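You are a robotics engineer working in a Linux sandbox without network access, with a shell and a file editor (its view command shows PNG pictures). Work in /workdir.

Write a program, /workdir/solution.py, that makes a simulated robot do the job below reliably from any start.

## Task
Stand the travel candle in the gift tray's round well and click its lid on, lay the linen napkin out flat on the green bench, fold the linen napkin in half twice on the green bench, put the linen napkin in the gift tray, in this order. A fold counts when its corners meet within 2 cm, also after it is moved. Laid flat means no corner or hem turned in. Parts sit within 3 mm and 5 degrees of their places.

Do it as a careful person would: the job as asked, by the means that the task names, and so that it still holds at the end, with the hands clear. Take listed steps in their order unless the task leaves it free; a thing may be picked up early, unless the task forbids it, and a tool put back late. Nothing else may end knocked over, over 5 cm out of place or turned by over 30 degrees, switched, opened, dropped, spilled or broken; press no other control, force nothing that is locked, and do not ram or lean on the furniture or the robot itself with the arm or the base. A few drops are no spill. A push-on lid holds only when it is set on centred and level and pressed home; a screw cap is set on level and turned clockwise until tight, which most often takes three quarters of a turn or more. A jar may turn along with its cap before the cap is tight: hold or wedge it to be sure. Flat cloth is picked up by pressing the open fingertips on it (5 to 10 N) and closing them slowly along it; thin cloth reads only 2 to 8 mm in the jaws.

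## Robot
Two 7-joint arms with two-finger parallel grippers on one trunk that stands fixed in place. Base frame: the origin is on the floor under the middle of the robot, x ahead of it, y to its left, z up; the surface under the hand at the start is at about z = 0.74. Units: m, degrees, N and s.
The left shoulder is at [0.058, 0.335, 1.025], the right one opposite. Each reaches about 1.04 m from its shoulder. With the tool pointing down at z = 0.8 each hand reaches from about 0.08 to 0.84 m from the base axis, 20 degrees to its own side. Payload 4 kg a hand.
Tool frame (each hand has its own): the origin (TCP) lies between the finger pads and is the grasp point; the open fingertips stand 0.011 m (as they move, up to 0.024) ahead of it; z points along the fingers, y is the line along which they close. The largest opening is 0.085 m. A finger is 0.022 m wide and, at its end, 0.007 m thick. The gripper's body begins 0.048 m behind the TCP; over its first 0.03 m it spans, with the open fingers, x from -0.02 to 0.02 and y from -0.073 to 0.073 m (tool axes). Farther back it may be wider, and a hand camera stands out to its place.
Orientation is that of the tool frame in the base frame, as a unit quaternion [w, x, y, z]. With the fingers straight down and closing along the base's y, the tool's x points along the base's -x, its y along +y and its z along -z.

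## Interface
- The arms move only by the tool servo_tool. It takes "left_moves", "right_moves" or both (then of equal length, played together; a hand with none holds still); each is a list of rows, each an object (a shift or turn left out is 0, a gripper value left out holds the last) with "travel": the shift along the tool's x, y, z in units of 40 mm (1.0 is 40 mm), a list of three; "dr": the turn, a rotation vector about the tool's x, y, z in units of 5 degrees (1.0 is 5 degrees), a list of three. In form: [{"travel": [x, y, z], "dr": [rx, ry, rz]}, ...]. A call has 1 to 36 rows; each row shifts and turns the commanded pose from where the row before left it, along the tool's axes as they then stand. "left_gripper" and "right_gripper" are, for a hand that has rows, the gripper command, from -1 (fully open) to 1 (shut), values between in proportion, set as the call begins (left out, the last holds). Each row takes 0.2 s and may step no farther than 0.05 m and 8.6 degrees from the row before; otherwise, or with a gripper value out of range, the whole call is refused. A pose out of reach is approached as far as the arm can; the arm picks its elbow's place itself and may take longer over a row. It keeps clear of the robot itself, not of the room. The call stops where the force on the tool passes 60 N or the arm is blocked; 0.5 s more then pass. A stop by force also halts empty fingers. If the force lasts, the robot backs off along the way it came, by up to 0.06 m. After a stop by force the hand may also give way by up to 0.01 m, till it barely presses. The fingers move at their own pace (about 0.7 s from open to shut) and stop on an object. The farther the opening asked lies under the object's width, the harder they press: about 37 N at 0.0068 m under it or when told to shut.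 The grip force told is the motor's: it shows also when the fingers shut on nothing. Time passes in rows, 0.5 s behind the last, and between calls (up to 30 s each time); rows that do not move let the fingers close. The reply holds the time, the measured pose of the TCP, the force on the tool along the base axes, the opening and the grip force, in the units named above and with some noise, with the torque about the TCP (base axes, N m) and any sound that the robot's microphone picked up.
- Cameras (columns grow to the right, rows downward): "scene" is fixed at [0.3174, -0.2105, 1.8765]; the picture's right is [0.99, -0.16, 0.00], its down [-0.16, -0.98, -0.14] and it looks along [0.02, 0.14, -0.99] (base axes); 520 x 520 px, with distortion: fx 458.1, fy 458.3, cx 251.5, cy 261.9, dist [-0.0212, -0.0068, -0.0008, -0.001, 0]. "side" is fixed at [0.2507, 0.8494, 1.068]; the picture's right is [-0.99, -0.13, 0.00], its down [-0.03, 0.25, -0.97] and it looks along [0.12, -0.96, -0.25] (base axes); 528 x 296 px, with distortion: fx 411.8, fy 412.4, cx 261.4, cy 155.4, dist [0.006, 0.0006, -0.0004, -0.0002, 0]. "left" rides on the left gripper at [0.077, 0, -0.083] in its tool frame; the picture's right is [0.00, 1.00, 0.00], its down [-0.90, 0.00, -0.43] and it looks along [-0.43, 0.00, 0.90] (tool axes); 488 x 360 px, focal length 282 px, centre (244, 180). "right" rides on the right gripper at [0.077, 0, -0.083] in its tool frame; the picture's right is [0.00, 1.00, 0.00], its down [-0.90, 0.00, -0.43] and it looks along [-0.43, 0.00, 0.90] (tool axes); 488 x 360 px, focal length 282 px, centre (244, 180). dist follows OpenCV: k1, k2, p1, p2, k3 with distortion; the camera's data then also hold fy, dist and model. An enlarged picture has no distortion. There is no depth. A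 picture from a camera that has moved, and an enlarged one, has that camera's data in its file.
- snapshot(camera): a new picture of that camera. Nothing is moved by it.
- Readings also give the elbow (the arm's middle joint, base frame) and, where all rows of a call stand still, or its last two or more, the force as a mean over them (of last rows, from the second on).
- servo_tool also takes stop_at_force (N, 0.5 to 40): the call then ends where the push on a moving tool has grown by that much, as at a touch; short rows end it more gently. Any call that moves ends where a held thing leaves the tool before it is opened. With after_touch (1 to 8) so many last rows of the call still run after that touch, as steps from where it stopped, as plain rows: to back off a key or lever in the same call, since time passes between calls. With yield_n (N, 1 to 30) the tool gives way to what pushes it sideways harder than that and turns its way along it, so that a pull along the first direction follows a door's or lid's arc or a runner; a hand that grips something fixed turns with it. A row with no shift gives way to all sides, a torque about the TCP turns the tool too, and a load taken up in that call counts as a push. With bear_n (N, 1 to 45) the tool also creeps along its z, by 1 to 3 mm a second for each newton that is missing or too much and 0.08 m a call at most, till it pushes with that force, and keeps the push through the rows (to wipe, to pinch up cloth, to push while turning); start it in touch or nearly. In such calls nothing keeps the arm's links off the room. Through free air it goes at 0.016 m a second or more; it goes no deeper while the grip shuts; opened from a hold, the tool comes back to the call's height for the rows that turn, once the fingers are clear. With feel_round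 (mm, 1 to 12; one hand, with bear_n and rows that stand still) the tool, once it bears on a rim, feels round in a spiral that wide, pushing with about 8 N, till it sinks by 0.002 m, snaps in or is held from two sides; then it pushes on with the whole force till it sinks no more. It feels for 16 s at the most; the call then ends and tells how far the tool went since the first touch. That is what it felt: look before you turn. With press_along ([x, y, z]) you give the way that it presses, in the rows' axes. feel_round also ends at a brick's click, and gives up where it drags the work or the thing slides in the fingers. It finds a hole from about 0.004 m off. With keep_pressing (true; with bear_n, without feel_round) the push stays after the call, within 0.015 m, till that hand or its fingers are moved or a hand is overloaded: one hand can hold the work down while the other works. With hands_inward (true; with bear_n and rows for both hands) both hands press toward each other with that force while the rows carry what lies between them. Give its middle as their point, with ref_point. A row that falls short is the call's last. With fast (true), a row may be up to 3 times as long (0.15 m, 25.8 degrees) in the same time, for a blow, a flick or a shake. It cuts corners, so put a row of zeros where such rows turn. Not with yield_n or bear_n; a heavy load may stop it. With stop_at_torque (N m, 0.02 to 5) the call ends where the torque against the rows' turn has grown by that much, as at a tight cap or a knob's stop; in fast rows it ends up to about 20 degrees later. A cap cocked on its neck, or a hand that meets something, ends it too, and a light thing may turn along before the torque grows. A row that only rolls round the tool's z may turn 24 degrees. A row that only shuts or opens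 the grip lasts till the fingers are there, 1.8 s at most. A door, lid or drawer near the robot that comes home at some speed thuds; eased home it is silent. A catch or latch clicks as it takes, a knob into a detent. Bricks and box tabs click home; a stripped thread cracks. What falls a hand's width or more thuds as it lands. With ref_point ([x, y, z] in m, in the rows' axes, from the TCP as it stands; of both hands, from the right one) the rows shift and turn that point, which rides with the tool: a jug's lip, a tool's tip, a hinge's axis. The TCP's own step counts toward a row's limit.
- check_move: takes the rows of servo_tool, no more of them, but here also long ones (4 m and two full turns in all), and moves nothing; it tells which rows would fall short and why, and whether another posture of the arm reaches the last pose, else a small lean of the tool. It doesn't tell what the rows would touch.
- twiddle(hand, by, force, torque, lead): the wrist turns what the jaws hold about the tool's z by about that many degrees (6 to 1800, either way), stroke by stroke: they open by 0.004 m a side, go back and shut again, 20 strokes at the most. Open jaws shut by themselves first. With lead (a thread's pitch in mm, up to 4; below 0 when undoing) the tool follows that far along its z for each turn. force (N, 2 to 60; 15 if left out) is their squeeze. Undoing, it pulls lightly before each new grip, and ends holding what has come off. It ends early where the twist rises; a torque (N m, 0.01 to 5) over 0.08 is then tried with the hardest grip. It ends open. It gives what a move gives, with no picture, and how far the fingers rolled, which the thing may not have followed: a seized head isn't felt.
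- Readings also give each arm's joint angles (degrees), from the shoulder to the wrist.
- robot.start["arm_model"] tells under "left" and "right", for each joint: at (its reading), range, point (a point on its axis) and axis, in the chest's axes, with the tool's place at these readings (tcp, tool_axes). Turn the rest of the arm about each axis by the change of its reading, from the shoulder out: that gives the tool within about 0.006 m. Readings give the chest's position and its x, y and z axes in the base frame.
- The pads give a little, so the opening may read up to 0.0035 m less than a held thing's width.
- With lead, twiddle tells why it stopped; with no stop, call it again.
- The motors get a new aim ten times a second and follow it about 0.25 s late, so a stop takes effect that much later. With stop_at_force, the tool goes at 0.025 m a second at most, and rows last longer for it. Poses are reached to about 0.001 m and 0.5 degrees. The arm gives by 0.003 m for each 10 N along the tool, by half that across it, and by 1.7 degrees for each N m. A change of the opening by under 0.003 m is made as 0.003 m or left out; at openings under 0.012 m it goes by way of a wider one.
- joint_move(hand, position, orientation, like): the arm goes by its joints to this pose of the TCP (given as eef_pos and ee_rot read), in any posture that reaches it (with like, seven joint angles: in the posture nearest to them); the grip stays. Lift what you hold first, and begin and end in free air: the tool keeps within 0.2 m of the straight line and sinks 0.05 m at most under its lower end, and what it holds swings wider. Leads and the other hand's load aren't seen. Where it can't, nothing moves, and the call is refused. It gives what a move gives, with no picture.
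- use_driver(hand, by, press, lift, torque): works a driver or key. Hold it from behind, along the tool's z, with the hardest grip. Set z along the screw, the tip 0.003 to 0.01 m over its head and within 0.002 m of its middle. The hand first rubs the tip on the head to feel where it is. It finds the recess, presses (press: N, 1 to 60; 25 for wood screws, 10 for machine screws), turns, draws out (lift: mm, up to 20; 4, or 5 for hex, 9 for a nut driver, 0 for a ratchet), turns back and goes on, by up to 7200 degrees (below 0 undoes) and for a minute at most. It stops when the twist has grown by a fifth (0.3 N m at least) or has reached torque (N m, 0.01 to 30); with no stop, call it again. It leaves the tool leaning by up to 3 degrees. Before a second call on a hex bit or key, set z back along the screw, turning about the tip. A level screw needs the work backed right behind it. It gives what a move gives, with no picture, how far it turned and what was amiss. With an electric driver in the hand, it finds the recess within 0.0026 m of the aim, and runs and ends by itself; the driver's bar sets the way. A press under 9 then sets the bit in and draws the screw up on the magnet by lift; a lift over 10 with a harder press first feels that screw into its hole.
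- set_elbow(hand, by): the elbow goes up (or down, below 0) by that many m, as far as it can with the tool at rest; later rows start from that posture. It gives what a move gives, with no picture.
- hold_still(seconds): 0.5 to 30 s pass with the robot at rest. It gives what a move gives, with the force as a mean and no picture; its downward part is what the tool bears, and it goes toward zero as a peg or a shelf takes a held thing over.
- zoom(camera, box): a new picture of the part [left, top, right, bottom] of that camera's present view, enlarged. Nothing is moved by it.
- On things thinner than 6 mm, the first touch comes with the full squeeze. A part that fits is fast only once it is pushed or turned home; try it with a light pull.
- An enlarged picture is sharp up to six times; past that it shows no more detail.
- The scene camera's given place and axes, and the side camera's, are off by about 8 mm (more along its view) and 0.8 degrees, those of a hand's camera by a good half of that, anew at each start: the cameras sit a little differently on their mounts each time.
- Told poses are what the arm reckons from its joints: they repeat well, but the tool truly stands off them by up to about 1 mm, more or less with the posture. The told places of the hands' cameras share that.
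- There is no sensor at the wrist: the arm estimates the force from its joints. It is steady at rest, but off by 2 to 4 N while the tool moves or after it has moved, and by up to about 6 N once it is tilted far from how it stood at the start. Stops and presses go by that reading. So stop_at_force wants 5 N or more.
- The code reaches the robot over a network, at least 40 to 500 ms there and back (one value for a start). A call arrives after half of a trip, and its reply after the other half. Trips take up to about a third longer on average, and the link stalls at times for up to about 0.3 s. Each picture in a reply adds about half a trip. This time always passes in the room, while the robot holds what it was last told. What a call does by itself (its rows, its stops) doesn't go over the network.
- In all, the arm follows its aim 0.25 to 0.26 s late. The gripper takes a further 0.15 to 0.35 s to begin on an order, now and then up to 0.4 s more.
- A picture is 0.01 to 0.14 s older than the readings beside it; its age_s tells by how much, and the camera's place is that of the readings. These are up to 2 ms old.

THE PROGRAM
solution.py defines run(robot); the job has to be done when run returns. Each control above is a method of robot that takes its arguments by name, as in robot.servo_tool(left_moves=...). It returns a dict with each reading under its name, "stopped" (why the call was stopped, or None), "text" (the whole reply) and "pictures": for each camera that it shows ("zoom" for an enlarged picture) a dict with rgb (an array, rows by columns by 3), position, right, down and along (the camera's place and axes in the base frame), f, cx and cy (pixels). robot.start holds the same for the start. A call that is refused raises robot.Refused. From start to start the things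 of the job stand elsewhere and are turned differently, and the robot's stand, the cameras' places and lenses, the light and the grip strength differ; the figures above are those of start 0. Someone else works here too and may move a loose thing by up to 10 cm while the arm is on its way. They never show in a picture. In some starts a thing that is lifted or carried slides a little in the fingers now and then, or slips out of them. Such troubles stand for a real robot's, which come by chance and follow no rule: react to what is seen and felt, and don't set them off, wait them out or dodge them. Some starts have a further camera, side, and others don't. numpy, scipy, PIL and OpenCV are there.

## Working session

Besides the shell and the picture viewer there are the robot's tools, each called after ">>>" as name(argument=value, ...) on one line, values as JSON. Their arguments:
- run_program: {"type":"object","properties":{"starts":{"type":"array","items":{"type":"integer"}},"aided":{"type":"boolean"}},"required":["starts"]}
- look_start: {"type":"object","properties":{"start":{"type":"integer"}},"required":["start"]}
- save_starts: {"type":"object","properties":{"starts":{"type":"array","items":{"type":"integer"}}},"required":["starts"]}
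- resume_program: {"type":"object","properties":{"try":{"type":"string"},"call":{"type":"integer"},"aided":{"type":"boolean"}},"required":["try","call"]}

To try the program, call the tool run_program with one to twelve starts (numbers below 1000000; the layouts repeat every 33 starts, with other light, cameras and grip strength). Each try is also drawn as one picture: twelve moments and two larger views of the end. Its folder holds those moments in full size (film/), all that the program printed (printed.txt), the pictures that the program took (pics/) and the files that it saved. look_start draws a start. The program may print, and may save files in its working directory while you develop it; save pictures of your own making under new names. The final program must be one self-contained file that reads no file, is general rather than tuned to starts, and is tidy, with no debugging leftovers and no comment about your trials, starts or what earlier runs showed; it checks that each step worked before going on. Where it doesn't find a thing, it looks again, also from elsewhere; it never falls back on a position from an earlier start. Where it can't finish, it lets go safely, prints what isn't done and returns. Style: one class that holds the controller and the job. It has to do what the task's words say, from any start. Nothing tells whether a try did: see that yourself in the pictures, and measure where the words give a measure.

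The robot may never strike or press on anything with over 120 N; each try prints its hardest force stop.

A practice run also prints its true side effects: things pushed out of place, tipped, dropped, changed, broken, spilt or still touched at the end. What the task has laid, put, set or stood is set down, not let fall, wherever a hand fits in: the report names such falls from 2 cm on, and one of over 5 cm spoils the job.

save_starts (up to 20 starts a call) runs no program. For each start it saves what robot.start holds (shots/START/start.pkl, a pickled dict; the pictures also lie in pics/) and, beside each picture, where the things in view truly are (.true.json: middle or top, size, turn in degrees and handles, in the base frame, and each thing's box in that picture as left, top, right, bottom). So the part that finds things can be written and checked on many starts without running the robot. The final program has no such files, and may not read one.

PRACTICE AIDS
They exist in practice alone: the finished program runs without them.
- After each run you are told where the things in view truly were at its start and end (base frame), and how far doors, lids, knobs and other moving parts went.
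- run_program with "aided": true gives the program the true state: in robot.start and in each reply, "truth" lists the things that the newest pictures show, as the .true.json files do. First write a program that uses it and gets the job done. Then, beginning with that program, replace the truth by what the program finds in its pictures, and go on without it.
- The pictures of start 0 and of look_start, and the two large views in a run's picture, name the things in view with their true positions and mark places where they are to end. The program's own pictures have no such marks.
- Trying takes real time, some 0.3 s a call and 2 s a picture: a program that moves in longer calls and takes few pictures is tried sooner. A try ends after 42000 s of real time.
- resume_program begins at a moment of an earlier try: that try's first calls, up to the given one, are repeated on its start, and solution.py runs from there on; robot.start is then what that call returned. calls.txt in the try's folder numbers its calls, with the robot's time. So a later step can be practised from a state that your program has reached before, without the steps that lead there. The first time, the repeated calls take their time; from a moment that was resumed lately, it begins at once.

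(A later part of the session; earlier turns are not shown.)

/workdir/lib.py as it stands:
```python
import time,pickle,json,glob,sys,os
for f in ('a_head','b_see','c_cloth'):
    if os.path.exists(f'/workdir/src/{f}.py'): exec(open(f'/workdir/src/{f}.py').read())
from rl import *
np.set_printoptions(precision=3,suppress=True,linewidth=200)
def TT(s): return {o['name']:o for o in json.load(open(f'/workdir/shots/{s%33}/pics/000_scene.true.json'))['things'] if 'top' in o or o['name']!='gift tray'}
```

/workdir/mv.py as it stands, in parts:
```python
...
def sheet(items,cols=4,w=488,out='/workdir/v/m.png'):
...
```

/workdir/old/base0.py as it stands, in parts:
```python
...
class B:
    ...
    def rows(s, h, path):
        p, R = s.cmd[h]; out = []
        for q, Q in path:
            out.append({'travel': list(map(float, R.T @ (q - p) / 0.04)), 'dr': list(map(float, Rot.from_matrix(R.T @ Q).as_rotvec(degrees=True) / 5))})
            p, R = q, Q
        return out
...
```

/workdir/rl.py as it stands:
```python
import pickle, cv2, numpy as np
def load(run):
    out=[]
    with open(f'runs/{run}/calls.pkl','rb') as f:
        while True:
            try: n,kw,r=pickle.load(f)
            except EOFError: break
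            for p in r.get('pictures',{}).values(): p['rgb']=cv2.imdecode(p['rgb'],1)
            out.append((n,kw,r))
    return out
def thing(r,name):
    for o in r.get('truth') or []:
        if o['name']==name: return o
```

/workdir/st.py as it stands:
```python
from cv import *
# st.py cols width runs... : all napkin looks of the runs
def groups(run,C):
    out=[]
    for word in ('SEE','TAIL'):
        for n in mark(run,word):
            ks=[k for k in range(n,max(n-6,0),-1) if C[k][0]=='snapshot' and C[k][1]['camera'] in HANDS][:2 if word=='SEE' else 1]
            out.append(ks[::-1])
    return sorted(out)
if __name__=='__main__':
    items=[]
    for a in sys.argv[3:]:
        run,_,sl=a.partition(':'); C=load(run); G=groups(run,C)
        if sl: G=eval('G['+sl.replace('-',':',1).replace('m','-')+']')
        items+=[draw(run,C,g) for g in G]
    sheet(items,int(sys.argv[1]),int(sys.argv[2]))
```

```bash
cd /workdir && cat runs/020_start66/printed.txt | tail -20; tail -60 runs/020_start66/log.txt | cut -c1-260
```

```text
#586 servo_tool {'left_moves': 12, 'right_moves': 12, 'left_gripper': -0.082, 'right_gripper': -0.082} real 7 t=1236.7 | l [0.5576, 0.0238, 0.8074] F[-0.9, 2.2, 0.3] w0.0464 g0.1 | r [0.436, 0.0539, 0.8086] F[0.9, 0.7, -1.8] w0.046 g0.1
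#587 servo_tool {'left_moves': 2, 'right_moves': 2} real 2 t=1237.8 | l [0.5578, 0.0226, 0.7742] F[-1.4, -1.3, 1.5] w0.0464 g0.0 | r [0.4369, 0.0543, 0.7744] F[3.1, 1.7, -0.8] w0.046 g0.0
#588 servo_tool {'left_moves': 1, 'right_moves': 1} real 3 t=1238.6 | l [0.5577, 0.0225, 0.7691] F[-3.0, 1.4, 1.8] w0.0464 g0.1 | r [0.4369, 0.0531, 0.7689] F[0.8, 0.5, -1.1] w0.046 g0.0
#589 servo_tool {'left_moves': 6, 'right_moves': 6, 'bear_n': 25} real 20 t=1241.4 | l [0.5574, 0.0204, 0.7635] F[-5.7, 1.7, 26.1] w0.0476 g6.1 | r [0.4421, 0.0557, 0.7627] F[-1.7, -1.8, 21.1] w0.0499 g6.1
#590 servo_tool {'left_moves': 2, 'right_moves': 2, 'bear_n': 25, 'left_gripper': 0.882, 'right_gripper': 0.882} real 40 t=1245.4 | l [0.5586, 0.0166, 0.7664] F[-3.4, -3.9, 25.3] w0.0039 g12.1 | r [0.4434, 0.0581, 0.7664] F[-0.6, 1.2, 25.2] w0.0144 g4.7
    W 3.9/12 14.4/5
#591 servo_tool {'left_moves': 1, 'right_moves': 1, 'left_gripper': 1.0, 'right_gripper': 1.0} real 14 t=1246.7 | l [0.5588, 0.0178, 0.7665] F[-1.6, -3.4, 24.6] w0.002 g29.5 | r [0.4434, 0.0576, 0.7668] F[-0.7, -0.2, 24.6] w0.0039 g28.7
    W 2.0/30 3.9/29
#592 servo_tool {'left_moves': 9, 'right_moves': 9} real 31 t=1249.6 | l [0.5235, 0.0187, 0.9304] F[-1.3, -0.1, -1.0] w0.002 g28.4 | r [0.3982, 0.0582, 0.9308] F[-0.7, -0.3, -3.1] w0.0031 g28.6
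    PEEK lifted 0.002 0.0031
#593 snapshot {'camera': 'right'} real 4 nap [[0.384, 0.049, 0.771], [0.398, 0.061, 0.762], [0.397, 0.062, 0.757], [0.41, 0.088, 0.769]] open 0.08 top 0.933
#594 servo_tool {'left_moves': 21, 'right_moves': 21} real 45 t=1254.9 | l [0.1939, 0.0787, 0.9487] F[0.6, -0.2, 1.3] w0.002 g28.8 | r [0.1937, -0.0403, 0.9491] F[2.9, 1.9, 0.1] w0.0031 g28.5
#595 servo_tool {'left_moves': 20, 'right_moves': 20} real 45 t=1259.6 | l [0.455, 0.0795, 0.771] F[-1.9, 1.9, 5.3] w0.002 g28.7 | r [0.4543, -0.0408, 0.7707] F[0.2, 2.0, -0.6] w0.0031 g29.0
    PEEK down 0.002 0.0031
#596 snapshot {'camera': 'right'} real 2 nap [[0.323, -0.07, 0.741], [0.305, -0.051, 0.741], [0.304, -0.054, 0.741], [0.303, -0.053, 0.746]] open 0.25 top 0.768
#597 servo_tool {'left_moves': 5, 'right_moves': 5, 'left_gripper': 0.188, 'right_gripper': 0.188} real 14 t=1261.5 | l [0.4863, 0.0805, 0.7702] F[-4.3, -0.3, 2.4] w0.0347 g0.1 | r [0.4861, -0.0397, 0.7703] F[1.0, 3.0, -0.8] w0.0339 g0.0
#598 servo_tool {'left_moves': 3, 'right_moves': 3} real 8 t=1263.5 | l [0.486, 0.08, 0.8892] F[-2.0, -0.5, 1.0] w0.0347 g0.1 | r [0.4865, -0.0399, 0.8895] F[1.5, 2.8, 0.3] w0.0339 g0.0
#599 joint_move {'hand': 'left', 'position': [0.393, 0.15, 1.06], 'orientation': [0.0, 0.737, 0.676, 0.0], 'like': [8.945, 35.0, -30.0, 85.0, 20.0, 65.0, -113.945]} real 5 t=1266.8 | l [0.3926, 0.1497, 1.0601] F[-1.7, 1.5, -0.6] w0.0347 g0.1
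#600 joint_move {'hand': 'right', 'position': [0.393, -0.11, 1.06], 'orientation': [0.0, 0.737, -0.676, 0.0], 'like': [13.927, 35.0, -30.0, 85.0, 20.0, 65.0, -118.927]} real 14 t=1276.6 | r [0.3926, -0.1101, 1.0604] F[2.6, 2.0, -0.6] w0.0339 g0.1
#601 servo_tool {'left_moves': 1, 'right_moves': 1, 'left_gripper': -1.0, 'right_gripper': -1.0} real 2 t=1278.0 | l [0.3925, 0.1498, 1.0598] F[-1.8, 0.9, -0.8] w0.085 g0.1 | r [0.3926, -0.1101, 1.0603] F[2.6, 2.0, -0.5] w0.085 g0.2
#602 snapshot {'camera': 'left'} real 1 nap [[0.33, -0.074, 0.741], [0.311, -0.056, 0.741], [0.312, -0.059, 0.741], [0.318, -0.061, 0.746]] open 0.27 top 0.763
#603 snapshot {'camera': 'right'} real 1 nap [[0.33, -0.074, 0.741], [0.311, -0.056, 0.741], [0.312, -0.059, 0.741], [0.318, -0.061, 0.746]] open 0.27 top 0.763
    SEE
    STATE [174, 178] h17 a0.029 0.27 top23 [26, 23, 18, 3, 10, 8]
    LOOSE 0
    FOLDS 2
#604 joint_move {'hand': 'left', 'position': [0.36, 0.42, 1.0], 'orientation': [0.0, 0.985, 0.174, 0.0], 'like': [-35.72, 35.0, -30.0, 85.0, 20.0, 65.0, -4.28]} real 10 t=1285.4 | l [0.3597, 0.4199, 0.9995] F[-1.5, -0.5, 1.5] w0.085 g0.0
#605 joint_move {'hand': 'right', 'position': [0.448, -0.421, 1.1], 'orientation': [0.0, 0.707, 0.707, 0.0], 'like': [-32.498, 35.0, -30.0, 85.0, 20.0, 65.0, 102.498]} real 19 t=1297.5 | r [0.4482, -0.4213, 1.1002] F[-0.7, 1.4, -0.1] w0.085 g0.1
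#606 snapshot {'camera': 'right'} real 1 nap [[0.33, -0.074, 0.741], [0.311, -0.056, 0.741], [0.312, -0.059, 0.741], [0.318, -0.061, 0.746]] open 0.27 top 0.763
#607 joint_move {'hand': 'right', 'position': [0.451, -0.437, 1.0], 'orientation': [0.0, 0.996, 0.0, 0.087], 'like': [-34.483, 35.0, -30.0, 85.0, 20.0, 65.0, 14.483]} real 9 t=1303.0 | r [0.4517, -0.4367, 1.001] F[-0.3, 2.8, -1.1] w0.085 g0.0
#608 snapshot {'camera': 'right'} real 1 nap [[0.33, -0.074, 0.741], [0.311, -0.056, 0.741], [0.312, -0.059, 0.741], [0.318, -0.061, 0.746]] open 0.27 top 0.763
#609 joint_move {'hand': 'right', 'position': [0.474, 0.014, 0.89], 'orientation': [-0.021, 0.7, 0.713, -0.022], 'like': [20.009, 35.0, -30.0, 85.0, 20.0, 65.0, 51.025]} real 7 t=1307.2 | r [0.4743, 0.0152, 0.8902] F[0.8, 0.4, -1.2] w0.085 g0.0
#610 servo_tool {'right_moves': 2, 'right_gripper': 0.082} real 2 t=1308.8 | r [0.4737, 0.0139, 0.8079] F[0.0, -0.3, 0.1] w0.0394 g0.0
#611 servo_tool {'right_moves': 2} real 2 t=1309.8 | r [0.4739, 0.0142, 0.7805] F[2.2, 0.2, -0.9] w0.0394 g0.2
#612 servo_tool {'right_moves': 3} real 5 t=1311.1 | r [0.475, 0.0146, 0.7694] F[2.1, 1.2, 0.0] w0.0394 g0.0
#613 servo_tool {'right_moves': 7, 'bear_n': 8} real 12 t=1313.2 | r [0.4754, 0.0142, 0.7638] F[-0.8, -0.6, 8.5] w0.0398 g1.5
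#614 servo_tool {'right_moves': 2, 'bear_n': 8, 'right_gripper': 0.271} real 8 t=1314.2 | r [0.473, 0.0144, 0.7645] F[3.7, 1.2, 5.4] w0.0308 g0.6
#615 servo_tool {'right_moves': 2, 'bear_n': 8, 'right_gripper': 0.435} real 10 t=1315.2 | r [0.4673, 0.0145, 0.7649] F[2.8, 1.3, 6.5] w0.0246 g0.6
#616 servo_tool {'right_moves': 2, 'bear_n': 8, 'right_gripper': 0.6} real 13 t=1316.8 | r [0.4648, 0.015, 0.7657] F[1.2, 0.0, 9.9] w0.0144 g4.8
#617 servo_tool {'right_moves': 2, 'bear_n': 8, 'right_gripper': 0.882} real 11 t=1317.9 | r [0.4597, 0.0136, 0.7657] F[0.5, 3.1, 7.8] w0.0047 g6.8
#618 servo_tool {'right_moves': 1, 'right_gripper': 1.0} real 53 t=1323.5 | r [0.4597, 0.0136, 0.7657] F[0.7, 2.9, 7.4] w0.0047 g7.2
    W 4.7/7
#619 snapshot {'camera': 'right'} real 2 nap [[0.326, -0.073, 0.741], [0.307, -0.055, 0.741], [0.308, -0.057, 0.741], [0.314, -0.06, 0.746]] open 0.27 top 0.763
    W scoop 0.0047
#620 servo_tool {'right_moves': 25} real 52 t=1329.5 | r [0.4812, -0.3158, 0.8172] F[0.1, 4.1, -1.4] w0.002 g29.3
#621 snapshot {'camera': 'right'} real 2 nap [[0.389, -0.194, 0.741], [0.406, -0.174, 0.741], [0.404, -0.175, 0.742], [0.402, -0.187, 0.747]] open 0.23 top 0.807
#622 servo_tool {'right_moves': 13} real 32 t=1332.9 | r [0.4811, -0.4949, 0.7786] F[1.0, 2.7, -0.4] w0.002 g29.0
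#623 snapshot {'camera': 'right'} real 2 nap [[0.395, -0.349, 0.746], [0.412, -0.331, 0.753], [0.412, -0.332, 0.754], [0.407, -0.346, 0.753]] open 0.26 top 0.779
#624 servo_tool {'right_moves': 5, 'bear_n': 5} real 17 t=1334.8 | r [0.481, -0.4948, 0.7711] F[0.8, 0.6, 2.0] w0.002 g28.9
#625 servo_tool {'right_moves': 2, 'bear_n': 5, 'right_gripper': 0.694} real 10 t=1335.9 | r [0.4811, -0.4998, 0.7712] F[-0.7, 2.1, 3.5] w0.0133 g0.4
#626 servo_tool {'right_moves': 2, 'bear_n': 5, 'right_gripper': 0.435} real 8 t=1337.0 | r [0.4809, -0.5044, 0.7707] F[1.0, 4.0, 5.1] w0.0246 g0.7
#627 snapshot {'camera': 'right'} real 2 nap [[0.395, -0.349, 0.746], [0.412, -0.331, 0.753], [0.412, -0.332, 0.754], [0.408, -0.345, 0.753]] open 0.27 top 0.779
#628 servo_tool {'right_moves': 3} real 7 t=1338.6 | r [0.4807, -0.5061, 0.8891] F[1.4, 1.9, -1.0] w0.0242 g0.0
#629 joint_move {'hand': 'right', 'position': [0.451, -0.437, 1.0], 'orientation': [0.0, 0.996, 0.0, 0.087], 'like': [-34.483, 35.0, -30.0, 85.0, 20.0, 65.0, 14.483]} real 3 t=1340.8 | r [0.451, -0.4362, 1.0002] F[1.5, 1.5, -2.5] w0.0242 g0.0
#630 servo_tool {'right_moves': 1, 'right_gripper': -1.0} real 2 t=1342.2 | r [0.4521, -0.4368, 0.9998] F[-0.2, 2.1, -2.3] w0.085 g0.0
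#631 snapshot {'camera': 'right'} real 1 nap [[0.395, -0.349, 0.746], [0.412, -0.331, 0.753], [0.412, -0.332, 0.754], [0.408, -0.345, 0.753]] open 0.27 top 0.779
    TRAY [178, 184] h20 a0.031 0.27 top39 [26, 25, 15, 1, 15, 14] False [0.109, 0.092]
#632 snapshot {'camera': 'right'} real 1 nap [[0.395, -0.349, 0.746], [0.412, -0.331, 0.753], [0.412, -0.332, 0.754], [0.408, -0.345, 0.753]] open 0.27 top 0.779
#633 zoom {'camera': 'right', 'box': [135, 30, 319, 204]} real 1 nap [[0.395, -0.349, 0.746], [0.412, -0.331, 0.753], [0.412, -0.332, 0.754], [0.408, -0.345, 0.753]] open 0.27 top 0.779
#634 zoom {'camera': 'right', 'box': [135, 13, 227, 107]} real 1 nap [[0.395, -0.349, 0.746], [0.412, -0.331, 0.753], [0.412, -0.332, 0.754], [0.408, -0.345, 0.753]] open 0.27 top 0.779
```

```bash
cd /workdir && cat pk.py; cat fake.py | head -60; grep -n "zoom" runs/019*/log.txt runs/020*/log.txt runs/017*/log.txt | cut -c1-60
```

```text
import sys
from cv import *
from st import groups
# pk.py cols w run:from:to  -- all hand snapshots between two call numbers
items=[]
for a in sys.argv[3:]:
    run,lo,hi=a.split(':')[:3]; C=load(run); G=groups(run,C); see={k for g in G for k in g}
    for k in range(int(lo),min(int(hi)+1,len(C))):
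        if C[k][0]=='snapshot' and C[k][1]['camera'] in HANDS:
            if k in see:
                g=[g for g in G if g[0]==k]
                if g: t,im=draw(run,C,g[0],marks=lambda *a:''); items.append((t,cv2.copyMakeBorder(cv2.resize(im,(360,360)),0,0,64,64,0)))
                continue
            h=C[k][1]['camera']; b=C[k][2]
            im=pic(C,k)['rgb']; im=np.clip(im*(230/np.percentile(im,99.5)),0,255).astype(np.uint8)
            items.append((f"{run.split('start')[1]}#{k} {h[0]}",im))
sheet(items,int(sys.argv[1]),int(sys.argv[2]))
# dry run: replays a recorded run's pictures with a perfect robot, to catch coding errors
import sys,pickle,numpy as np
from rl import *
from scipy.spatial.transform import Rotation
src=open('solution.py').read(); G={}; exec(src,G)
class Fake:
    Refused=type('Refused',(Exception,),{})
    def __init__(s,start): s.start=start; s.r=dict(start); s.r['pictures']={}; s.r['stopped']=None; s.r['text']=''
    def _fix(s,h):
        p=np.array(s.r[h+'_eef_pos']); q=s.r[h+'_ee_rot']; R=Rotation.from_quat(q[1:]+q[:1]).as_matrix()
        sd=G['SIDE'][h]; yaw=G['heading'](-R[:2,0]); az=G['heading'](p-G['SHOULDER'][h])
        s.r[h+'_joint angles']=[0]*6+[G['wrap'](sd*(az-yaw)+180)]
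    def servo_tool(s,**k):
        s.r=dict(s.r)
        for h in ('left','right'):
            if h+'_moves' in k:
                p=np.array(s.r[h+'_eef_pos']); q=s.r[h+'_ee_rot']; R=Rotation.from_quat(q[1:]+q[:1])
                rows=k[h+'_moves']; assert len(rows)<=36
                for m in rows[:len(rows)//3+1 if 'stop_at_force' in k else 99]:
                    assert np.linalg.norm(m['travel'])*.04<=.05*(3 if k.get('fast') else 1) and np.linalg.norm(m['dr'])*5<=8.6*(3 if k.get('fast') else 1),m
                    p=p+R.apply(np.array(m['travel'])*.04); R=R*Rotation.from_rotvec(np.array(m['dr'])*5,degrees=True)
                x,y,z,w=R.as_quat(); s.r[h+'_eef_pos']=p.tolist(); s.r[h+'_ee_rot']=[w,x,y,z]; s._fix(h)
                if h+'_gripper' in k: s.r[h+'_width']=max(0.002,(1-k[h+'_gripper'])/2*.085)
        return s.r
    def joint_move(s,hand,position,orientation,like):
        s.r=dict(s.r); s.r[hand+'_eef_pos']=position; s.r[hand+'_ee_rot']=list(orientation); s._fix(hand); return s.r
    def snapshot(s,camera): return s.r
runs/019_start14/log.txt:295:#246 zoom {'camera': 'right', '
runs/019_start14/log.txt:296:#247 zoom {'camera': 'right', '
runs/019_start14/log.txt:314:#261 zoom {'camera': 'right', '
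runs/019_start14/log.txt:315:#262 zoom {'camera': 'right', '
runs/019_start15/log.txt:640:#515 zoom {'camera': 'right', '
runs/019_start15/log.txt:641:#516 zoom {'camera': 'right', '
runs/019_start20/log.txt:445:#363 zoom {'camera': 'right', '
runs/019_start20/log.txt:446:#364 zoom {'camera': 'right', '
runs/019_start20/log.txt:785:#635 zoom {'camera': 'right', '
runs/019_start20/log.txt:786:#636 zoom {'camera': 'right', '
runs/019_start22/log.txt:564:#453 zoom {'camera': 'right', '
runs/019_start22/log.txt:565:#454 zoom {'camera': 'right', '
runs/019_start25/log.txt:482:#395 zoom {'camera': 'right', '
runs/019_start25/log.txt:483:#396 zoom {'camera': 'right', '
runs/019_start7/log.txt:412:#342 zoom {'camera': 'right', 'b
runs/019_start7/log.txt:413:#343 zoom {'camera': 'right', 'b
runs/020_start66/log.txt:809:#633 zoom {'camera': 'right', '
runs/020_start66/log.txt:810:#634 zoom {'camera': 'right', '
runs/020_start72/log.txt:814:#635 zoom {'camera': 'right', '
runs/020_start72/log.txt:815:#636 zoom {'camera': 'right', '
runs/020_start75/log.txt:799:#623 zoom {'camera': 'right', '
runs/020_start75/log.txt:800:#624 zoom {'camera': 'right', '
runs/017_start35/log.txt:531:#439 zoom {'camera': 'right', '
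runs/017_start35/log.txt:532:#440 zoom {'camera': 'right', '
runs/017_start38/log.txt:573:#465 zoom {'camera': 'right', '
runs/017_start38/log.txt:574:#466 zoom {'camera': 'right', '
runs/017_start39/log.txt:319:#266 zoom {'camera': 'right', '
runs/017_start39/log.txt:320:#267 zoom {'camera': 'right', '
runs/017_start39/log.txt:588:#479 zoom {'camera': 'right', '
runs/017_start39/log.txt:589:#480 zoom {'camera': 'right', '
runs/017_start42/log.txt:370:#308 zoom {'camera': 'right', '
runs/017_start42/log.txt:371:#309 zoom {'camera': 'right', '
runs/017_start44/log.txt:261:#217 zoom {'camera': 'right', '
runs/017_start44/log.txt:262:#218 zoom {'camera': 'right', '
```

```bash
cd /workdir && cat > zz.py <<'EOF'
import sys
from cv import *
items=[]
for a in sys.argv[3:]:
    run,k=a.split(':'); C=load(run); k=int(k)
    p=C[k][2]['pictures']; p=p.get('zoom') or list(p.values())[0]
    im=p['rgb'] if getattr(p['rgb'],'ndim',1)==3 else cv2.imdecode(p['rgb'],1)
    im=np.clip(im*(230/np.percentile(im,99.5)),0,255).astype(np.uint8)
    items.append((a,cv2.resize(im,(480,480))))
sheet(items,int(sys.argv[1]),int(sys.argv[2]))
EOF
python zz.py 4 380 017_start38:465 017_start39:266 017_start42:308 017_start44:217 019_start14:246 019_start15:515 019_start20:363 019_start7:342 019_start22:453 019_start25:395 020_start66:633 020_start75:623
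```

```text
(no output)
```

View /workdir/v/m.png

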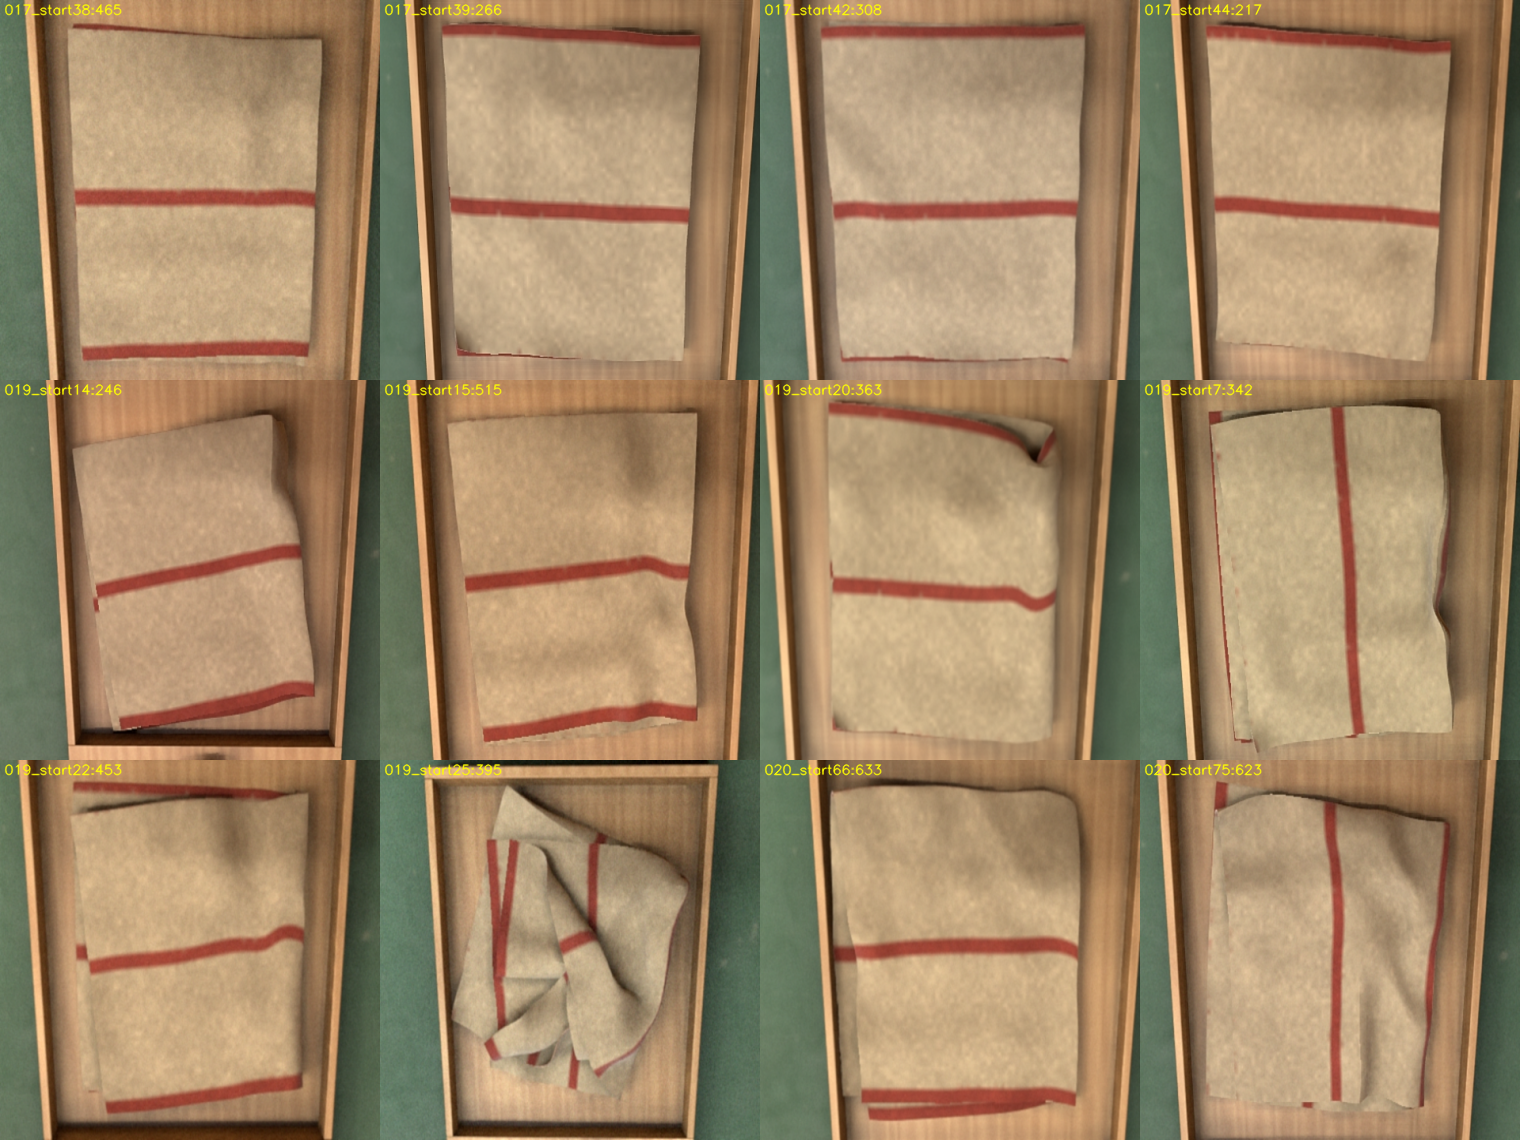

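```bash
cd /workdir && cat > an20.py <<'EOF'
import re,glob,sys,numpy as np,ast
for f in sorted(sum([glob.glob(f'runs/{a}*/log.txt') for a in sys.argv[1:]],[])):
    L=open(f).read().split('\n'); rows=[]
    for i,l in enumerate(L):
        m=re.search(r'nap (\[\[.*?\]\]) open (\S+) top (\S+)',l)
        if m:
            c=np.array(ast.literal_eval(m[1])); 
            sp=max(np.linalg.norm(a-b) for a in c for b in c)
            if sp<0.06 and 'zoom' not in l:
                d=np.round((c-[*c[:,:2].mean(0),.74])*1e3).astype(int)
                s=' '.join('%3d,%3d,%2d |'%tuple(v) for v in d)
                tag=L[i-1].strip()[:11] if L[i-1].startswith('    ') else ''
                if not rows or rows[-1][1]!=s: rows.append((l.split()[0],s,tag,np.round(c[:,:2].mean(0),3),round(sp*1e3)))
    if rows: print(f)
    for r in rows[:int(14)]: print('  ',*r)
EOF
python an20.py 017 020_start72 020_start75 020_start66
```

```text
runs/017_start33/log.txt
   #356 -29, 17,34 |  -8, 14,24 |  21, -9,23 |  15,-21,33 | PEEK lifted [0.297 0.027] 58
   #357 -26, 22,34 | -12,  5,24 |  22, -8,23 |  17,-19,33 |  [0.294 0.02 ] 59
runs/017_start38/log.txt
   #420  -4, 11,24 |  -2,  5,20 |   1,  2,22 |   4,-18,31 | PEEK lifted [0.377 0.026] 31
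   #421  -4, 14,24 |  -2,  7,20 |   0,  0,21 |   4,-21,31 |  [0.378 0.022] 37
   #423 -16, -6,31 |  -5, -2,26 |   2,  2,28 |  20,  7,39 | PEEK beyond [ 0.291 -0.047] 39
   #424 -15, -6,31 |  -7, -2,26 |   3,  2,28 |  20,  7,38 |  [ 0.286 -0.047] 38
   #426 -10, -3,-48 |  -2, -2,-51 |   2,  3,-50 |  11,  4,-42 | PEEK edge 0 [ 0.33  -0.052] 23
   #427 -10, -3,-48 |  -3, -2,-51 |   2,  3,-50 |  11,  4,-42 |  [ 0.33  -0.052] 23
   #434  -5, -2, 4 |  -6, -1, 3 |   0,  2, 3 |  10,  2, 2 |  [ 0.425 -0.059] 16
   #451  -4, -2, 3 |  -6, -2, 3 |  -1,  1, 2 |  10,  1, 2 |  [ 0.426 -0.06 ] 15
   #453  -2,  3, 4 |  -1,  6, 4 |   2,  1, 3 |   1, -9, 2 |  [ 0.494 -0.093] 15
   #455  -2,  0,12 |  -3,  2,11 |   2,  0, 9 |   3, -2, 8 |  [ 0.5   -0.246] 7
   #459  -1,  1,12 |  -2,  2,11 |   1, -1, 9 |   3, -2, 8 |  [ 0.499 -0.246] 7
   #463  -2,  0,12 |  -2,  2,11 |   1,  0,10 |   2, -2, 8 |  [ 0.5   -0.246] 6
runs/017_start39/log.txt
   #221  -3,  0,24 |   5, 19,34 |  -4,-17,28 |   2, -1,23 | PEEK lifted [0.327 0.023] 38
   #222  -3,  0,23 |   5, 18,34 |  -4,-16,28 |   2, -1,23 |  [0.327 0.024] 36
   #224   3, -3,27 | -19,  4,39 |  13, -5,32 |   3,  3,27 | PEEK beyond [ 0.229 -0.051] 34
   #225   2, -3,27 | -20,  4,39 |  14, -5,32 |   3,  3,27 |  [ 0.232 -0.051] 36
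   #227  -1, -3,-50 | -12,  3,-39 |  13, -3,-46 |   1,  5,-50 | PEEK edge 0 [ 0.277 -0.054] 27
   #235  -5, -4, 3 |   0,  3,17 |   6, -2, 1 |  -3,  2, 1 |  [ 0.377 -0.059] 18
   #252  -4, -4, 2 |   0,  2,16 |   7, -2, 1 |  -2,  2, 1 |  [ 0.372 -0.06 ] 17
   #254  -4,  4, 3 |   3, -1,17 |  -2, -6, 1 |   2,  3, 2 |  [ 0.445 -0.14 ] 17
   #256  -5,  2, 9 |   5, -2,23 |  -2, -2, 6 |   2,  3, 9 |  [ 0.454 -0.295] 18
runs/017_start42/log.txt
   #263  -4,  3,24 |  -3,  4,31 |   6, -9,29 |   2,  3,25 | PEEK lifted [0.323 0.026] 16
   #264  -4,  3,24 |  -3,  5,30 |   5,-10,29 |   1,  2,24 |  [0.324 0.024] 17
   #266  -2, -4,27 |  -5, -2,34 |   8,  6,30 |  -2,  1,26 | PEEK beyond [ 0.236 -0.052] 16
   #267  -3, -4,27 |  -4, -2,34 |   8,  6,30 |  -2,  1,26 |  [ 0.232 -0.052] 15
   #269  -2, -3,-52 |  -5, -1,-47 |   9,  4,-46 |  -1,  1,-51 | PEEK edge 0 [ 0.282 -0.055] 15
   #270  -2, -4,-52 |  -5, -1,-47 |   9,  4,-45 |  -1,  1,-51 |  [ 0.282 -0.055] 15
   #277  -5, -3, 2 |  -2,  0, 3 |   7,  2, 1 |  -2,  2, 1 |  [ 0.368 -0.058] 13
   #294  -4, -3, 2 |  -2,  0, 3 |   7,  2, 1 |  -1,  2, 1 |  [ 0.363 -0.061] 12
   #296  -3,  4, 2 |   0,  1, 3 |   2, -7, 1 |   2,  1, 1 |  [ 0.442 -0.137] 12
   #298  -3,  2, 7 |   0,  0, 9 |   2, -4, 6 |   2,  1, 7 |  [ 0.447 -0.295] 8
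   #302  -3,  2, 7 |   0,  1, 9 |   2, -4, 6 |   2,  2, 6 |  [ 0.447 -0.296] 7
runs/017_start44/log.txt
   #172   1, -2,24 |  -1,-19,35 |   0, 20,31 |   0,  0,33 | PEEK lifted [0.322 0.022] 39
   #173   1, -1,24 |   0,-18,35 |   0, 18,30 |   0,  0,33 |  [0.322 0.02 ] 36
   #175   1,  2,27 |  21, -1,39 | -21, -3,36 |  -1,  1,37 | PEEK beyond [ 0.235 -0.055] 42
   #176   1,  3,27 |  19, -2,38 | -20, -3,36 |  -1,  2,37 |  [ 0.234 -0.056] 39
   #178   2,  1,-51 |   8, -4,-42 | -10, -1,-49 |   1,  3,-49 | PEEK edge 0 [ 0.284 -0.054] 20
   #179   3,  1,-51 |   7, -4,-42 |  -9, -1,-49 |   1,  3,-49 |  [ 0.284 -0.054] 18
   #186  -2,  2, 1 |  10, -5, 1 |  -7,  0, 3 |  -2,  3, 2 |  [ 0.362 -0.047] 17
   #203  -2,  2, 1 |   9, -5, 1 |  -6,  0, 3 |  -2,  3, 2 |  [ 0.361 -0.048] 16
   #205   2,  2, 1 |  -5,-10, 1 |  -1,  6, 4 |   4,  2, 2 |  [ 0.444 -0.187] 17
   #207  -1, -1, 6 |  -3, -5, 6 |   2,  5,11 |   2,  0, 7 |  [ 0.454 -0.341] 12
   #211  -1,  0, 6 |  -3, -5, 6 |   1,  5,11 |   2,  0, 7 |  [ 0.454 -0.342] 12
runs/020_start66/log.txt
   #593 -13,-16,31 |   1, -4,22 |   0, -3,17 |  13, 23,29 | PEEK lifted [0.397 0.065] 47
   #596  14,-13, 1 |  -4,  6, 1 |  -5,  3, 1 |  -6,  4, 6 | PEEK down 0 [ 0.309 -0.057] 27
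   #602  12,-11, 1 |  -7,  6, 1 |  -6,  4, 1 |   0,  2, 6 |  [ 0.318 -0.062] 26
   #619  12,-12, 1 |  -7,  6, 1 |  -6,  4, 1 |   0,  1, 6 | W 4.7/7 [ 0.314 -0.061] 26
   #621 -11,-12, 1 |   6,  9, 1 |   4,  8, 2 |   2, -5, 7 |  [ 0.4   -0.182] 26
   #623 -11, -9, 6 |   6,  9,13 |   6,  8,14 |   1, -6,13 |  [ 0.406 -0.34 ] 26
   #627 -12,-10, 6 |   5,  8,13 |   5,  7,14 |   1, -6,13 |  [ 0.407 -0.339] 26
runs/020_start72/log.txt
   #595  -2, -1,13 |  -2,  6,14 |  -3,  6,19 |   8,-10,20 | PEEK lifted [0.36  0.018] 19
   #598  -2,  3, 2 |  -3, -2, 3 |  -1, -3, 3 |   8,  3, 1 | PEEK down 0 [ 0.364 -0.068] 12
   #604  -4,  2, 3 |  -4, -2, 4 |   0, -3, 4 |   7,  2, 1 |  [ 0.371 -0.07 ] 12
   #621 -10,  4, 3 | -10,  0, 4 |  19, -9, 4 |   1,  4, 1 | W 1.6/27 [ 0.372 -0.076] 32
   #623   3, 17, 3 |  -1, 16, 4 |  -6,-38, 1 |   5,  6, 1 |  [ 0.407 -0.158] 55
   #625   2, 15, 8 |   1, 15, 9 |  -4,-35,28 |   2,  5, 6 |  [ 0.428 -0.302] 54
   #629   1, 16, 8 |   1, 16, 9 |  -3,-36,26 |   2,  5, 6 |  [ 0.428 -0.304] 54
   #633   2, 16, 8 |   1, 16, 9 |  -4,-36,26 |   2,  5, 6 |  [ 0.428 -0.304] 54
runs/020_start75/log.txt
   #583  -2,-18,23 |   8, 20,34 |  -4,  5,13 |  -4, -6,16 | PEEK lifted [0.374 0.01 ] 41
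   #586   2,  2, 1 |  13, -6, 2 |  -9,  1, 2 |  -7,  4, 1 | PEEK down 0 [ 0.367 -0.065] 23
   #592   2,  2, 1 |  14, -6, 3 |  -9,  1, 2 |  -7,  4, 1 |  [ 0.384 -0.071] 24
   #609   1, -1, 1 |  20,  0, 4 | -11, -1, 2 |  -8,  1, 1 | W 7.1/24 [ 0.376 -0.066] 31
   #611  -1, -1, 1 |  -1,-18, 4 |   1, 11, 2 |   2,  9, 1 |  [ 0.453 -0.136] 29
   #613   0,  3, 6 |  -2,-17, 9 |   1,  8, 7 |   1,  7, 6 |  [ 0.455 -0.297] 25
   #617   0,  3, 6 |  -2,-16, 9 |   1,  8, 7 |   1,  6, 6 |  [ 0.455 -0.299] 24
   #621   0,  3, 6 |  -2,-17, 9 |   1,  8, 8 |   1,  7, 6 |  [ 0.455 -0.298] 24
```

```bash
cd /workdir && python an13.py 017 018 019 -h | grep top-bottom | cut -c1-90; ls old; grep -n "def fold_again" -A14 runs/017_start44/solution.py
```

```text
017_start33 #346 172 340 h7 top9 top-bottom [2 6 8] [-2  4  1]
017_start35 #331 174 340 h9 top10 top-bottom [1 5 0] [-1 -7  0]
017_start36 #292 186 348 h16 top17 top-bottom [ 41 -16   0] [ 4 12  8]
017_start37 #367 173 340 h7 top9 top-bottom [0 2 4] [ 1 -7  0]
017_start38 #184 174 339 h10 top12 top-bottom [1 3 0] [-3 -6  0]
017_start38 #410 173 339 h20 top30 top-bottom [1 5 4] [6 2 0]
017_start39 #211 173 339 h10 top14 top-bottom [ 2 -3  2] [  0 -12  12]
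017_start39 #425 174 336 h9 top20 top-bottom [2 3 7] [ 14 -15   1]
017_start41 #309 174 339 h7 top14 top-bottom [11 15  0] [-2  2  2]
017_start42 #253 174 339 h9 top10 top-bottom [-2  1  1] [ 1 -3  1]
017_start44 #162 172 336 h7 top10 top-bottom [-2  2  3] [0 2 3]
017_start46 #178 174 340 h7 top9 top-bottom [-3  2  0] [ 1 -4  1]
017_start46 #380 173 338 h8 top10 top-bottom [-1 -2  1] [-4 -1  0]
018_start11 #264 170 336 h20 top26 top-bottom [-24  -1   0] [0 2 4]
018_start11 #364 172 339 h20 top29 top-bottom [-29  12   0] [ 13 -17   2]
018_start11 #409 179 337 h14 top24 top-bottom [-21   6   0] [38  5  2]
018_start11 #460 182 346 h23 top18 top-bottom [-18  13   0] [-34 -18   2]
018_start11 #504 183 348 h23 top18 top-bottom [-29  15   0] [-34 -19   4]
018_start11 #551 182 348 h23 top17 top-bottom [-24  15   0] [-34 -20   4]
018_start12 #499 174 340 h8 top12 top-bottom [-5  3  3] [-1  3  3]
018_start2/ #349 176 339 h9 top11 top-bottom [-1 -1  2] [-2 -3  5]
018_start5/ #225 173 336 h9 top10 top-bottom [-1 -1  7] [-1  1  2]
018_start5/ #271 165 335 h14 top17 top-bottom [ 2 -1  7] [-2 -1  1]
018_start5/ #314 166 338 h11 top13 top-bottom [ 3 -5  7] [1 1 0]
018_start5/ #367 166 334 h16 top19 top-bottom [4 5 7] [1 0 0]
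018_start5/ #579 171 341 h6 top12 top-bottom [ 2 12 11] [-4  6  1]
018_start6/ #325 175 342 h10 top13 top-bottom [-3  6  1] [1 9 7]
018_start6/ #373 171 346 h20 top18 top-bottom [  2 -13   1] [17 14  8]
019_start1/ #520 174 342 h8 top9 top-bottom [-6  6  3] [ 1 -6  0]
019_start14 #193 174 342 h10 top17 top-bottom [-1 -6  1] [-1 -4  1]
019_start15 #222 174 340 h7 top9 top-bottom [ 0 -1  1] [ 1 -3  1]
019_start15 #462 173 339 h21 top29 top-bottom [-1  1  0] [-1  1  1]
019_start19 #250 174 340 h9 top9 top-bottom [-4  0  6] [-3  1  1]
019_start19 #468 176 340 h10 top14 top-bottom [-3  0  2] [1 0 0]
019_start2/ #556 174 338 h7 top10 top-bottom [-3  1  0] [2 1 0]
019_start20 #311 174 337 h8 top13 top-bottom [2 0 7] [ 4 -7 12]
019_start20 #529 174 337 h10 top17 top-bottom [ 2 -4  0] [3 3 0]
019_start22 #191 174 341 h9 top10 top-bottom [-3  4  1] [-3  3  3]
019_start22 #401 175 340 h10 top13 top-bottom [-3  4  1] [-2  5  5]
019_start22 #606 173 340 h9 top12 top-bottom [2 3 0] [ -2 -10   8]
019_start25 #332 171 341 h7 top10 top-bottom [1 8 8] [-1  2  1]
019_start31 #386 173 340 h7 top16 top-bottom [ 0 -9  1] [-2  6  2]
019_start7/ #289 172 338 h7 top10 top-bottom [-1 -1  0] [-2 -2  9]
base0.py
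c_cloth_012.py
c_cloth_013.py
c_cloth_019.py
core0.py
d_job_014.py
e2.py
e_job_011.py
e_job_012.py
e_job_013.py
e_job_014.py
e_job_017.py
e_job_018.py
e_job_019.py
find.py
round.py
see.py
solution_pre015.py
src009
t1.py
t2.py
t3.py
t4.py
t5.py
t6.py
t7.py
t8.py
t9.py
1147:    def fold_again(self, outline):
1148-        """Pinches both layers at the middles of the crease and of the hems, and folds."""
1149-        box = frame(outline)
1150-        crease, hem = (outline[np.linalg.norm(outline - box[k].mean(0), axis=1).argmin()] for k in ([2, 3], [0, 1]))
1151-        out = turned(unit(box[0] + box[3] - box[1] - box[2]), -90)
1152-        crease, hem = (box.mean(0) + (end - box.mean(0)) @ out * out for end in (crease, hem))
1153-        crease = hem + out * min(length(crease - hem), 0.169)
1154-        (crease_in, crease_lean), (hem_in, hem_lean), force = self.double
1155-        grips = {'left': pinching('left', crease - crease_in * out, heading(out) + 180, PINCH, -crease_lean * out),
1156-                 'right': pinching('right', hem + hem_in * out, heading(out) - 180, PINCH, hem_lean * out)}
1157-        if self.pinch(grips, force=force):
1158-            self.lay_over_edge(0.007)
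1159-
1160-    def scoop(self, edge, out, yaw):
1161-        """One finger holds the folded napkin down while the other pushes its crease up against it."""
```

```bash
cd /workdir && grep -h -B2 "W scoop" runs/01[79]*/log.txt runs/020*/log.txt | grep -v snapshot | grep -v '^--' | cut -c1-200 | head -60; sed -n '/^#612 /,/^#630 /p' runs/020_start72/log.txt | cut -c1-220; python pk.py 4 380 020_start72:603:634 020_start75:591:622
```

```text
#371 servo_tool {'right_moves': 1} real 7 t=778.5 | r [0.4072, 0.0212, 0.7657] F[1.7, 2.5, 8.6] w0.0068 g6.2
    W scoop 0.0068
#398 servo_tool {'right_moves': 1} real 6 t=847.5 | r [0.4013, 0.02, 0.7654] F[1.1, 1.9, 6.8] w0.0014 g43.8
    W scoop 0.0014
#424 servo_tool {'right_moves': 1} real 8 t=916.0 | r [0.3948, 0.0202, 0.7657] F[-0.2, 3.0, 7.5] w0.0065 g6.6
    W scoop 0.0065
#450 servo_tool {'right_moves': 1} real 15 t=1063.5 | r [0.5596, 0.0366, 0.7656] F[2.8, -0.7, 5.5] w0.003 g43.0
    W scoop 0.003
#251 servo_tool {'right_moves': 1} real 14 t=532.3 | r [0.5125, 0.0265, 0.7657] F[2.6, -0.9, 8.5] w0.0028 g40.7
    W scoop 0.0028
#464 servo_tool {'right_moves': 1} real 14 t=1010.0 | r [0.5094, 0.0306, 0.7657] F[1.4, 0.3, 7.2] w0.0032 g7.3
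    W scoop 0.0032
#293 servo_tool {'right_moves': 1} real 12 t=733.8 | r [0.5072, 0.0234, 0.766] F[1.8, -1.6, 8.1] w0.0031 g34.8
    W scoop 0.0031
#202 servo_tool {'right_moves': 1} real 11 t=421.7 | r [0.5095, 0.024, 0.7661] F[3.6, -0.1, 8.8] w0.006 g6.2
    W scoop 0.006
#231 servo_tool {'right_moves': 1} real 12 t=559.6 | r [0.6063, 0.0199, 0.766] F[1.4, -0.3, 8.5] w0.0043 g7.5
    W scoop 0.0043
#500 servo_tool {'right_moves': 1} real 7 t=1139.7 | r [0.4509, 0.0317, 0.7656] F[2.5, 0.8, 7.8] w0.0041 g20.7
    W scoop 0.0041
#348 servo_tool {'right_moves': 1} real 9 t=916.8 | r [0.4481, 0.0272, 0.7678] F[0.9, 0.4, 11.3] w0.0081 g17.9
    W scoop 0.0081
#567 servo_tool {'right_moves': 1} real 9 t=1483.3 | r [0.4591, 0.0263, 0.7657] F[1.6, -1.7, 8.2] w0.007 g3.7
    W scoop 0.007
#594 servo_tool {'right_moves': 1} real 12 t=1559.3 | r [0.4496, 0.0295, 0.7659] F[0.8, -1.2, 6.8] w0.0019 g22.3
    W scoop 0.0019
#620 servo_tool {'right_moves': 1} real 22 t=1632.6 | r [0.4501, 0.0277, 0.7657] F[2.1, -1.5, 9.7] w0.0081 g4.0
    W scoop 0.0081
#438 servo_tool {'right_moves': 1} real 16 t=975.7 | r [0.5539, 0.0242, 0.7663] F[-1.0, -1.3, 8.6] w0.0031 g35.6
    W scoop 0.0031
#380 servo_tool {'right_moves': 1} real 8 t=878.0 | r [0.7664, -0.034, 0.7668] F[0.7, -0.9, 7.9] w0.0088 g27.8
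    W scoop 0.0088
#327 servo_tool {'right_moves': 1} real 16 t=771.3 | r [0.6028, 0.0538, 0.7665] F[1.7, 1.2, 8.4] w0.0065 g6.3
    W scoop 0.0065
    W 4.7/7
    W scoop 0.0047
    W 1.6/27
    W scoop 0.0016
    W 7.1/24
    W scoop 0.0071
#612 servo_tool {'right_moves': 2, 'right_gripper': 0.082} real 2 t=1293.7 | r [0.5246, 0.0193, 0.808] F[-2.0, -0.1, -1.1] w0.0391 g0.0
#613 servo_tool {'right_moves': 2} real 2 t=1294.6 | r [0.5242, 0.02, 0.7804] F[-2.7, -0.3, 0.6] w0.0391 g0.0
#614 servo_tool {'right_moves': 3} real 4 t=1295.8 | r [0.5234, 0.0198, 0.7695] F[-3.4, 0.9, 0.2] w0.0391 g0.0
#615 servo_tool {'right_moves': 7, 'bear_n': 8} real 16 t=1297.7 | r [0.5244, 0.0202, 0.7635] F[-1.4, -1.0, 7.7] w0.04 g1.5
#616 servo_tool {'right_moves': 2, 'bear_n': 8, 'right_gripper': 0.271} real 16 t=1299.2 | r [0.522, 0.0204, 0.7644] F[-0.3, -1.4, 8.4] w0.0315 g0.8
#617 servo_tool {'right_moves': 2, 'bear_n': 8, 'right_gripper': 0.435} real 10 t=1300.1 | r [0.5171, 0.0203, 0.765] F[0.2, -1.3, 8.9] w0.0237 g1.7
#618 servo_tool {'right_moves': 2, 'bear_n': 8, 'right_gripper': 0.6} real 8 t=1301.1 | r [0.5139, 0.0202, 0.7657] F[1.2, 0.1, 6.8] w0.0156 g4.8
#619 servo_tool {'right_moves': 2, 'bear_n': 8, 'right_gripper': 0.882} real 15 t=1302.8 | r [0.5084, 0.0197, 0.7656] F[-0.2, -1.1, 9.1] w0.0048 g0.1
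#620 servo_tool {'right_moves': 1, 'right_gripper': 1.0} real 7 t=1304.0 | r [0.508, 0.0197, 0.7655] F[-0.8, -1.1, 9.7] w0.0016 g26.7
    W 1.6/27
#621 snapshot {'camera': 'right'} real 1 nap [[0.362, -0.072, 0.743], [0.362, -0.076, 0.744], [0.391, -0.085, 0.744], [0.373, -0.072, 0.741]] open 0.26 top 0.771
    W scoop 0.0016
#622 servo_tool {'right_moves': 22} real 36 t=1309.0 | r [0.531, -0.2635, 0.8151] F[-2.3, -0.4, 1.0] w0.0016 g26.7
#623 snapshot {'camera': 'right'} real 1 nap [[0.41, -0.141, 0.743], [0.406, -0.142, 0.744], [0.401, -0.195, 0.741], [0.412, -0.152, 0.741]] open 0.24 top 0.809
#624 servo_tool {'right_moves': 13} real 25 t=1312.3 | r [0.5319, -0.4434, 0.7772] F[-1.2, 1.1, 1.1] w0.0016 g26.5
#625 snapshot {'camera': 'right'} real 1 nap [[0.429, -0.287, 0.748], [0.428, -0.287, 0.749], [0.424, -0.337, 0.768], [0.429, -0.297, 0.746]] open 0.24 top 0.782
#626 servo_tool {'right_moves': 5, 'bear_n': 5} real 14 t=1313.9 | r [0.5321, -0.4431, 0.7727] F[-2.0, 0.1, 0.5] w0.0016 g26.6
#627 servo_tool {'right_moves': 2, 'bear_n': 5, 'right_gripper': 0.699} real 13 t=1315.4 | r [0.532, -0.449, 0.7721] F[-1.5, 0.6, -1.8] w0.0129 g0.0
#628 servo_tool {'right_moves': 2, 'bear_n': 5, 'right_gripper': 0.435} real 11 t=1316.8 | r [0.5328, -0.4553, 0.7702] F[-3.5, 1.4, 6.5] w0.0237 g0.3
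#629 snapshot {'camera': 'right'} real 1 nap [[0.429, -0.289, 0.748], [0.429, -0.289, 0.749], [0.425, -0.34, 0.766], [0.43, -0.3, 0.746]] open 0.24 top 0.778
#630 servo_tool {'right_moves': 3} real 7 t=1318.8 | r [0.5331, -0.4548, 0.8855] F[1.0, -1.7, 0.5] w0.0237 g0.1
```

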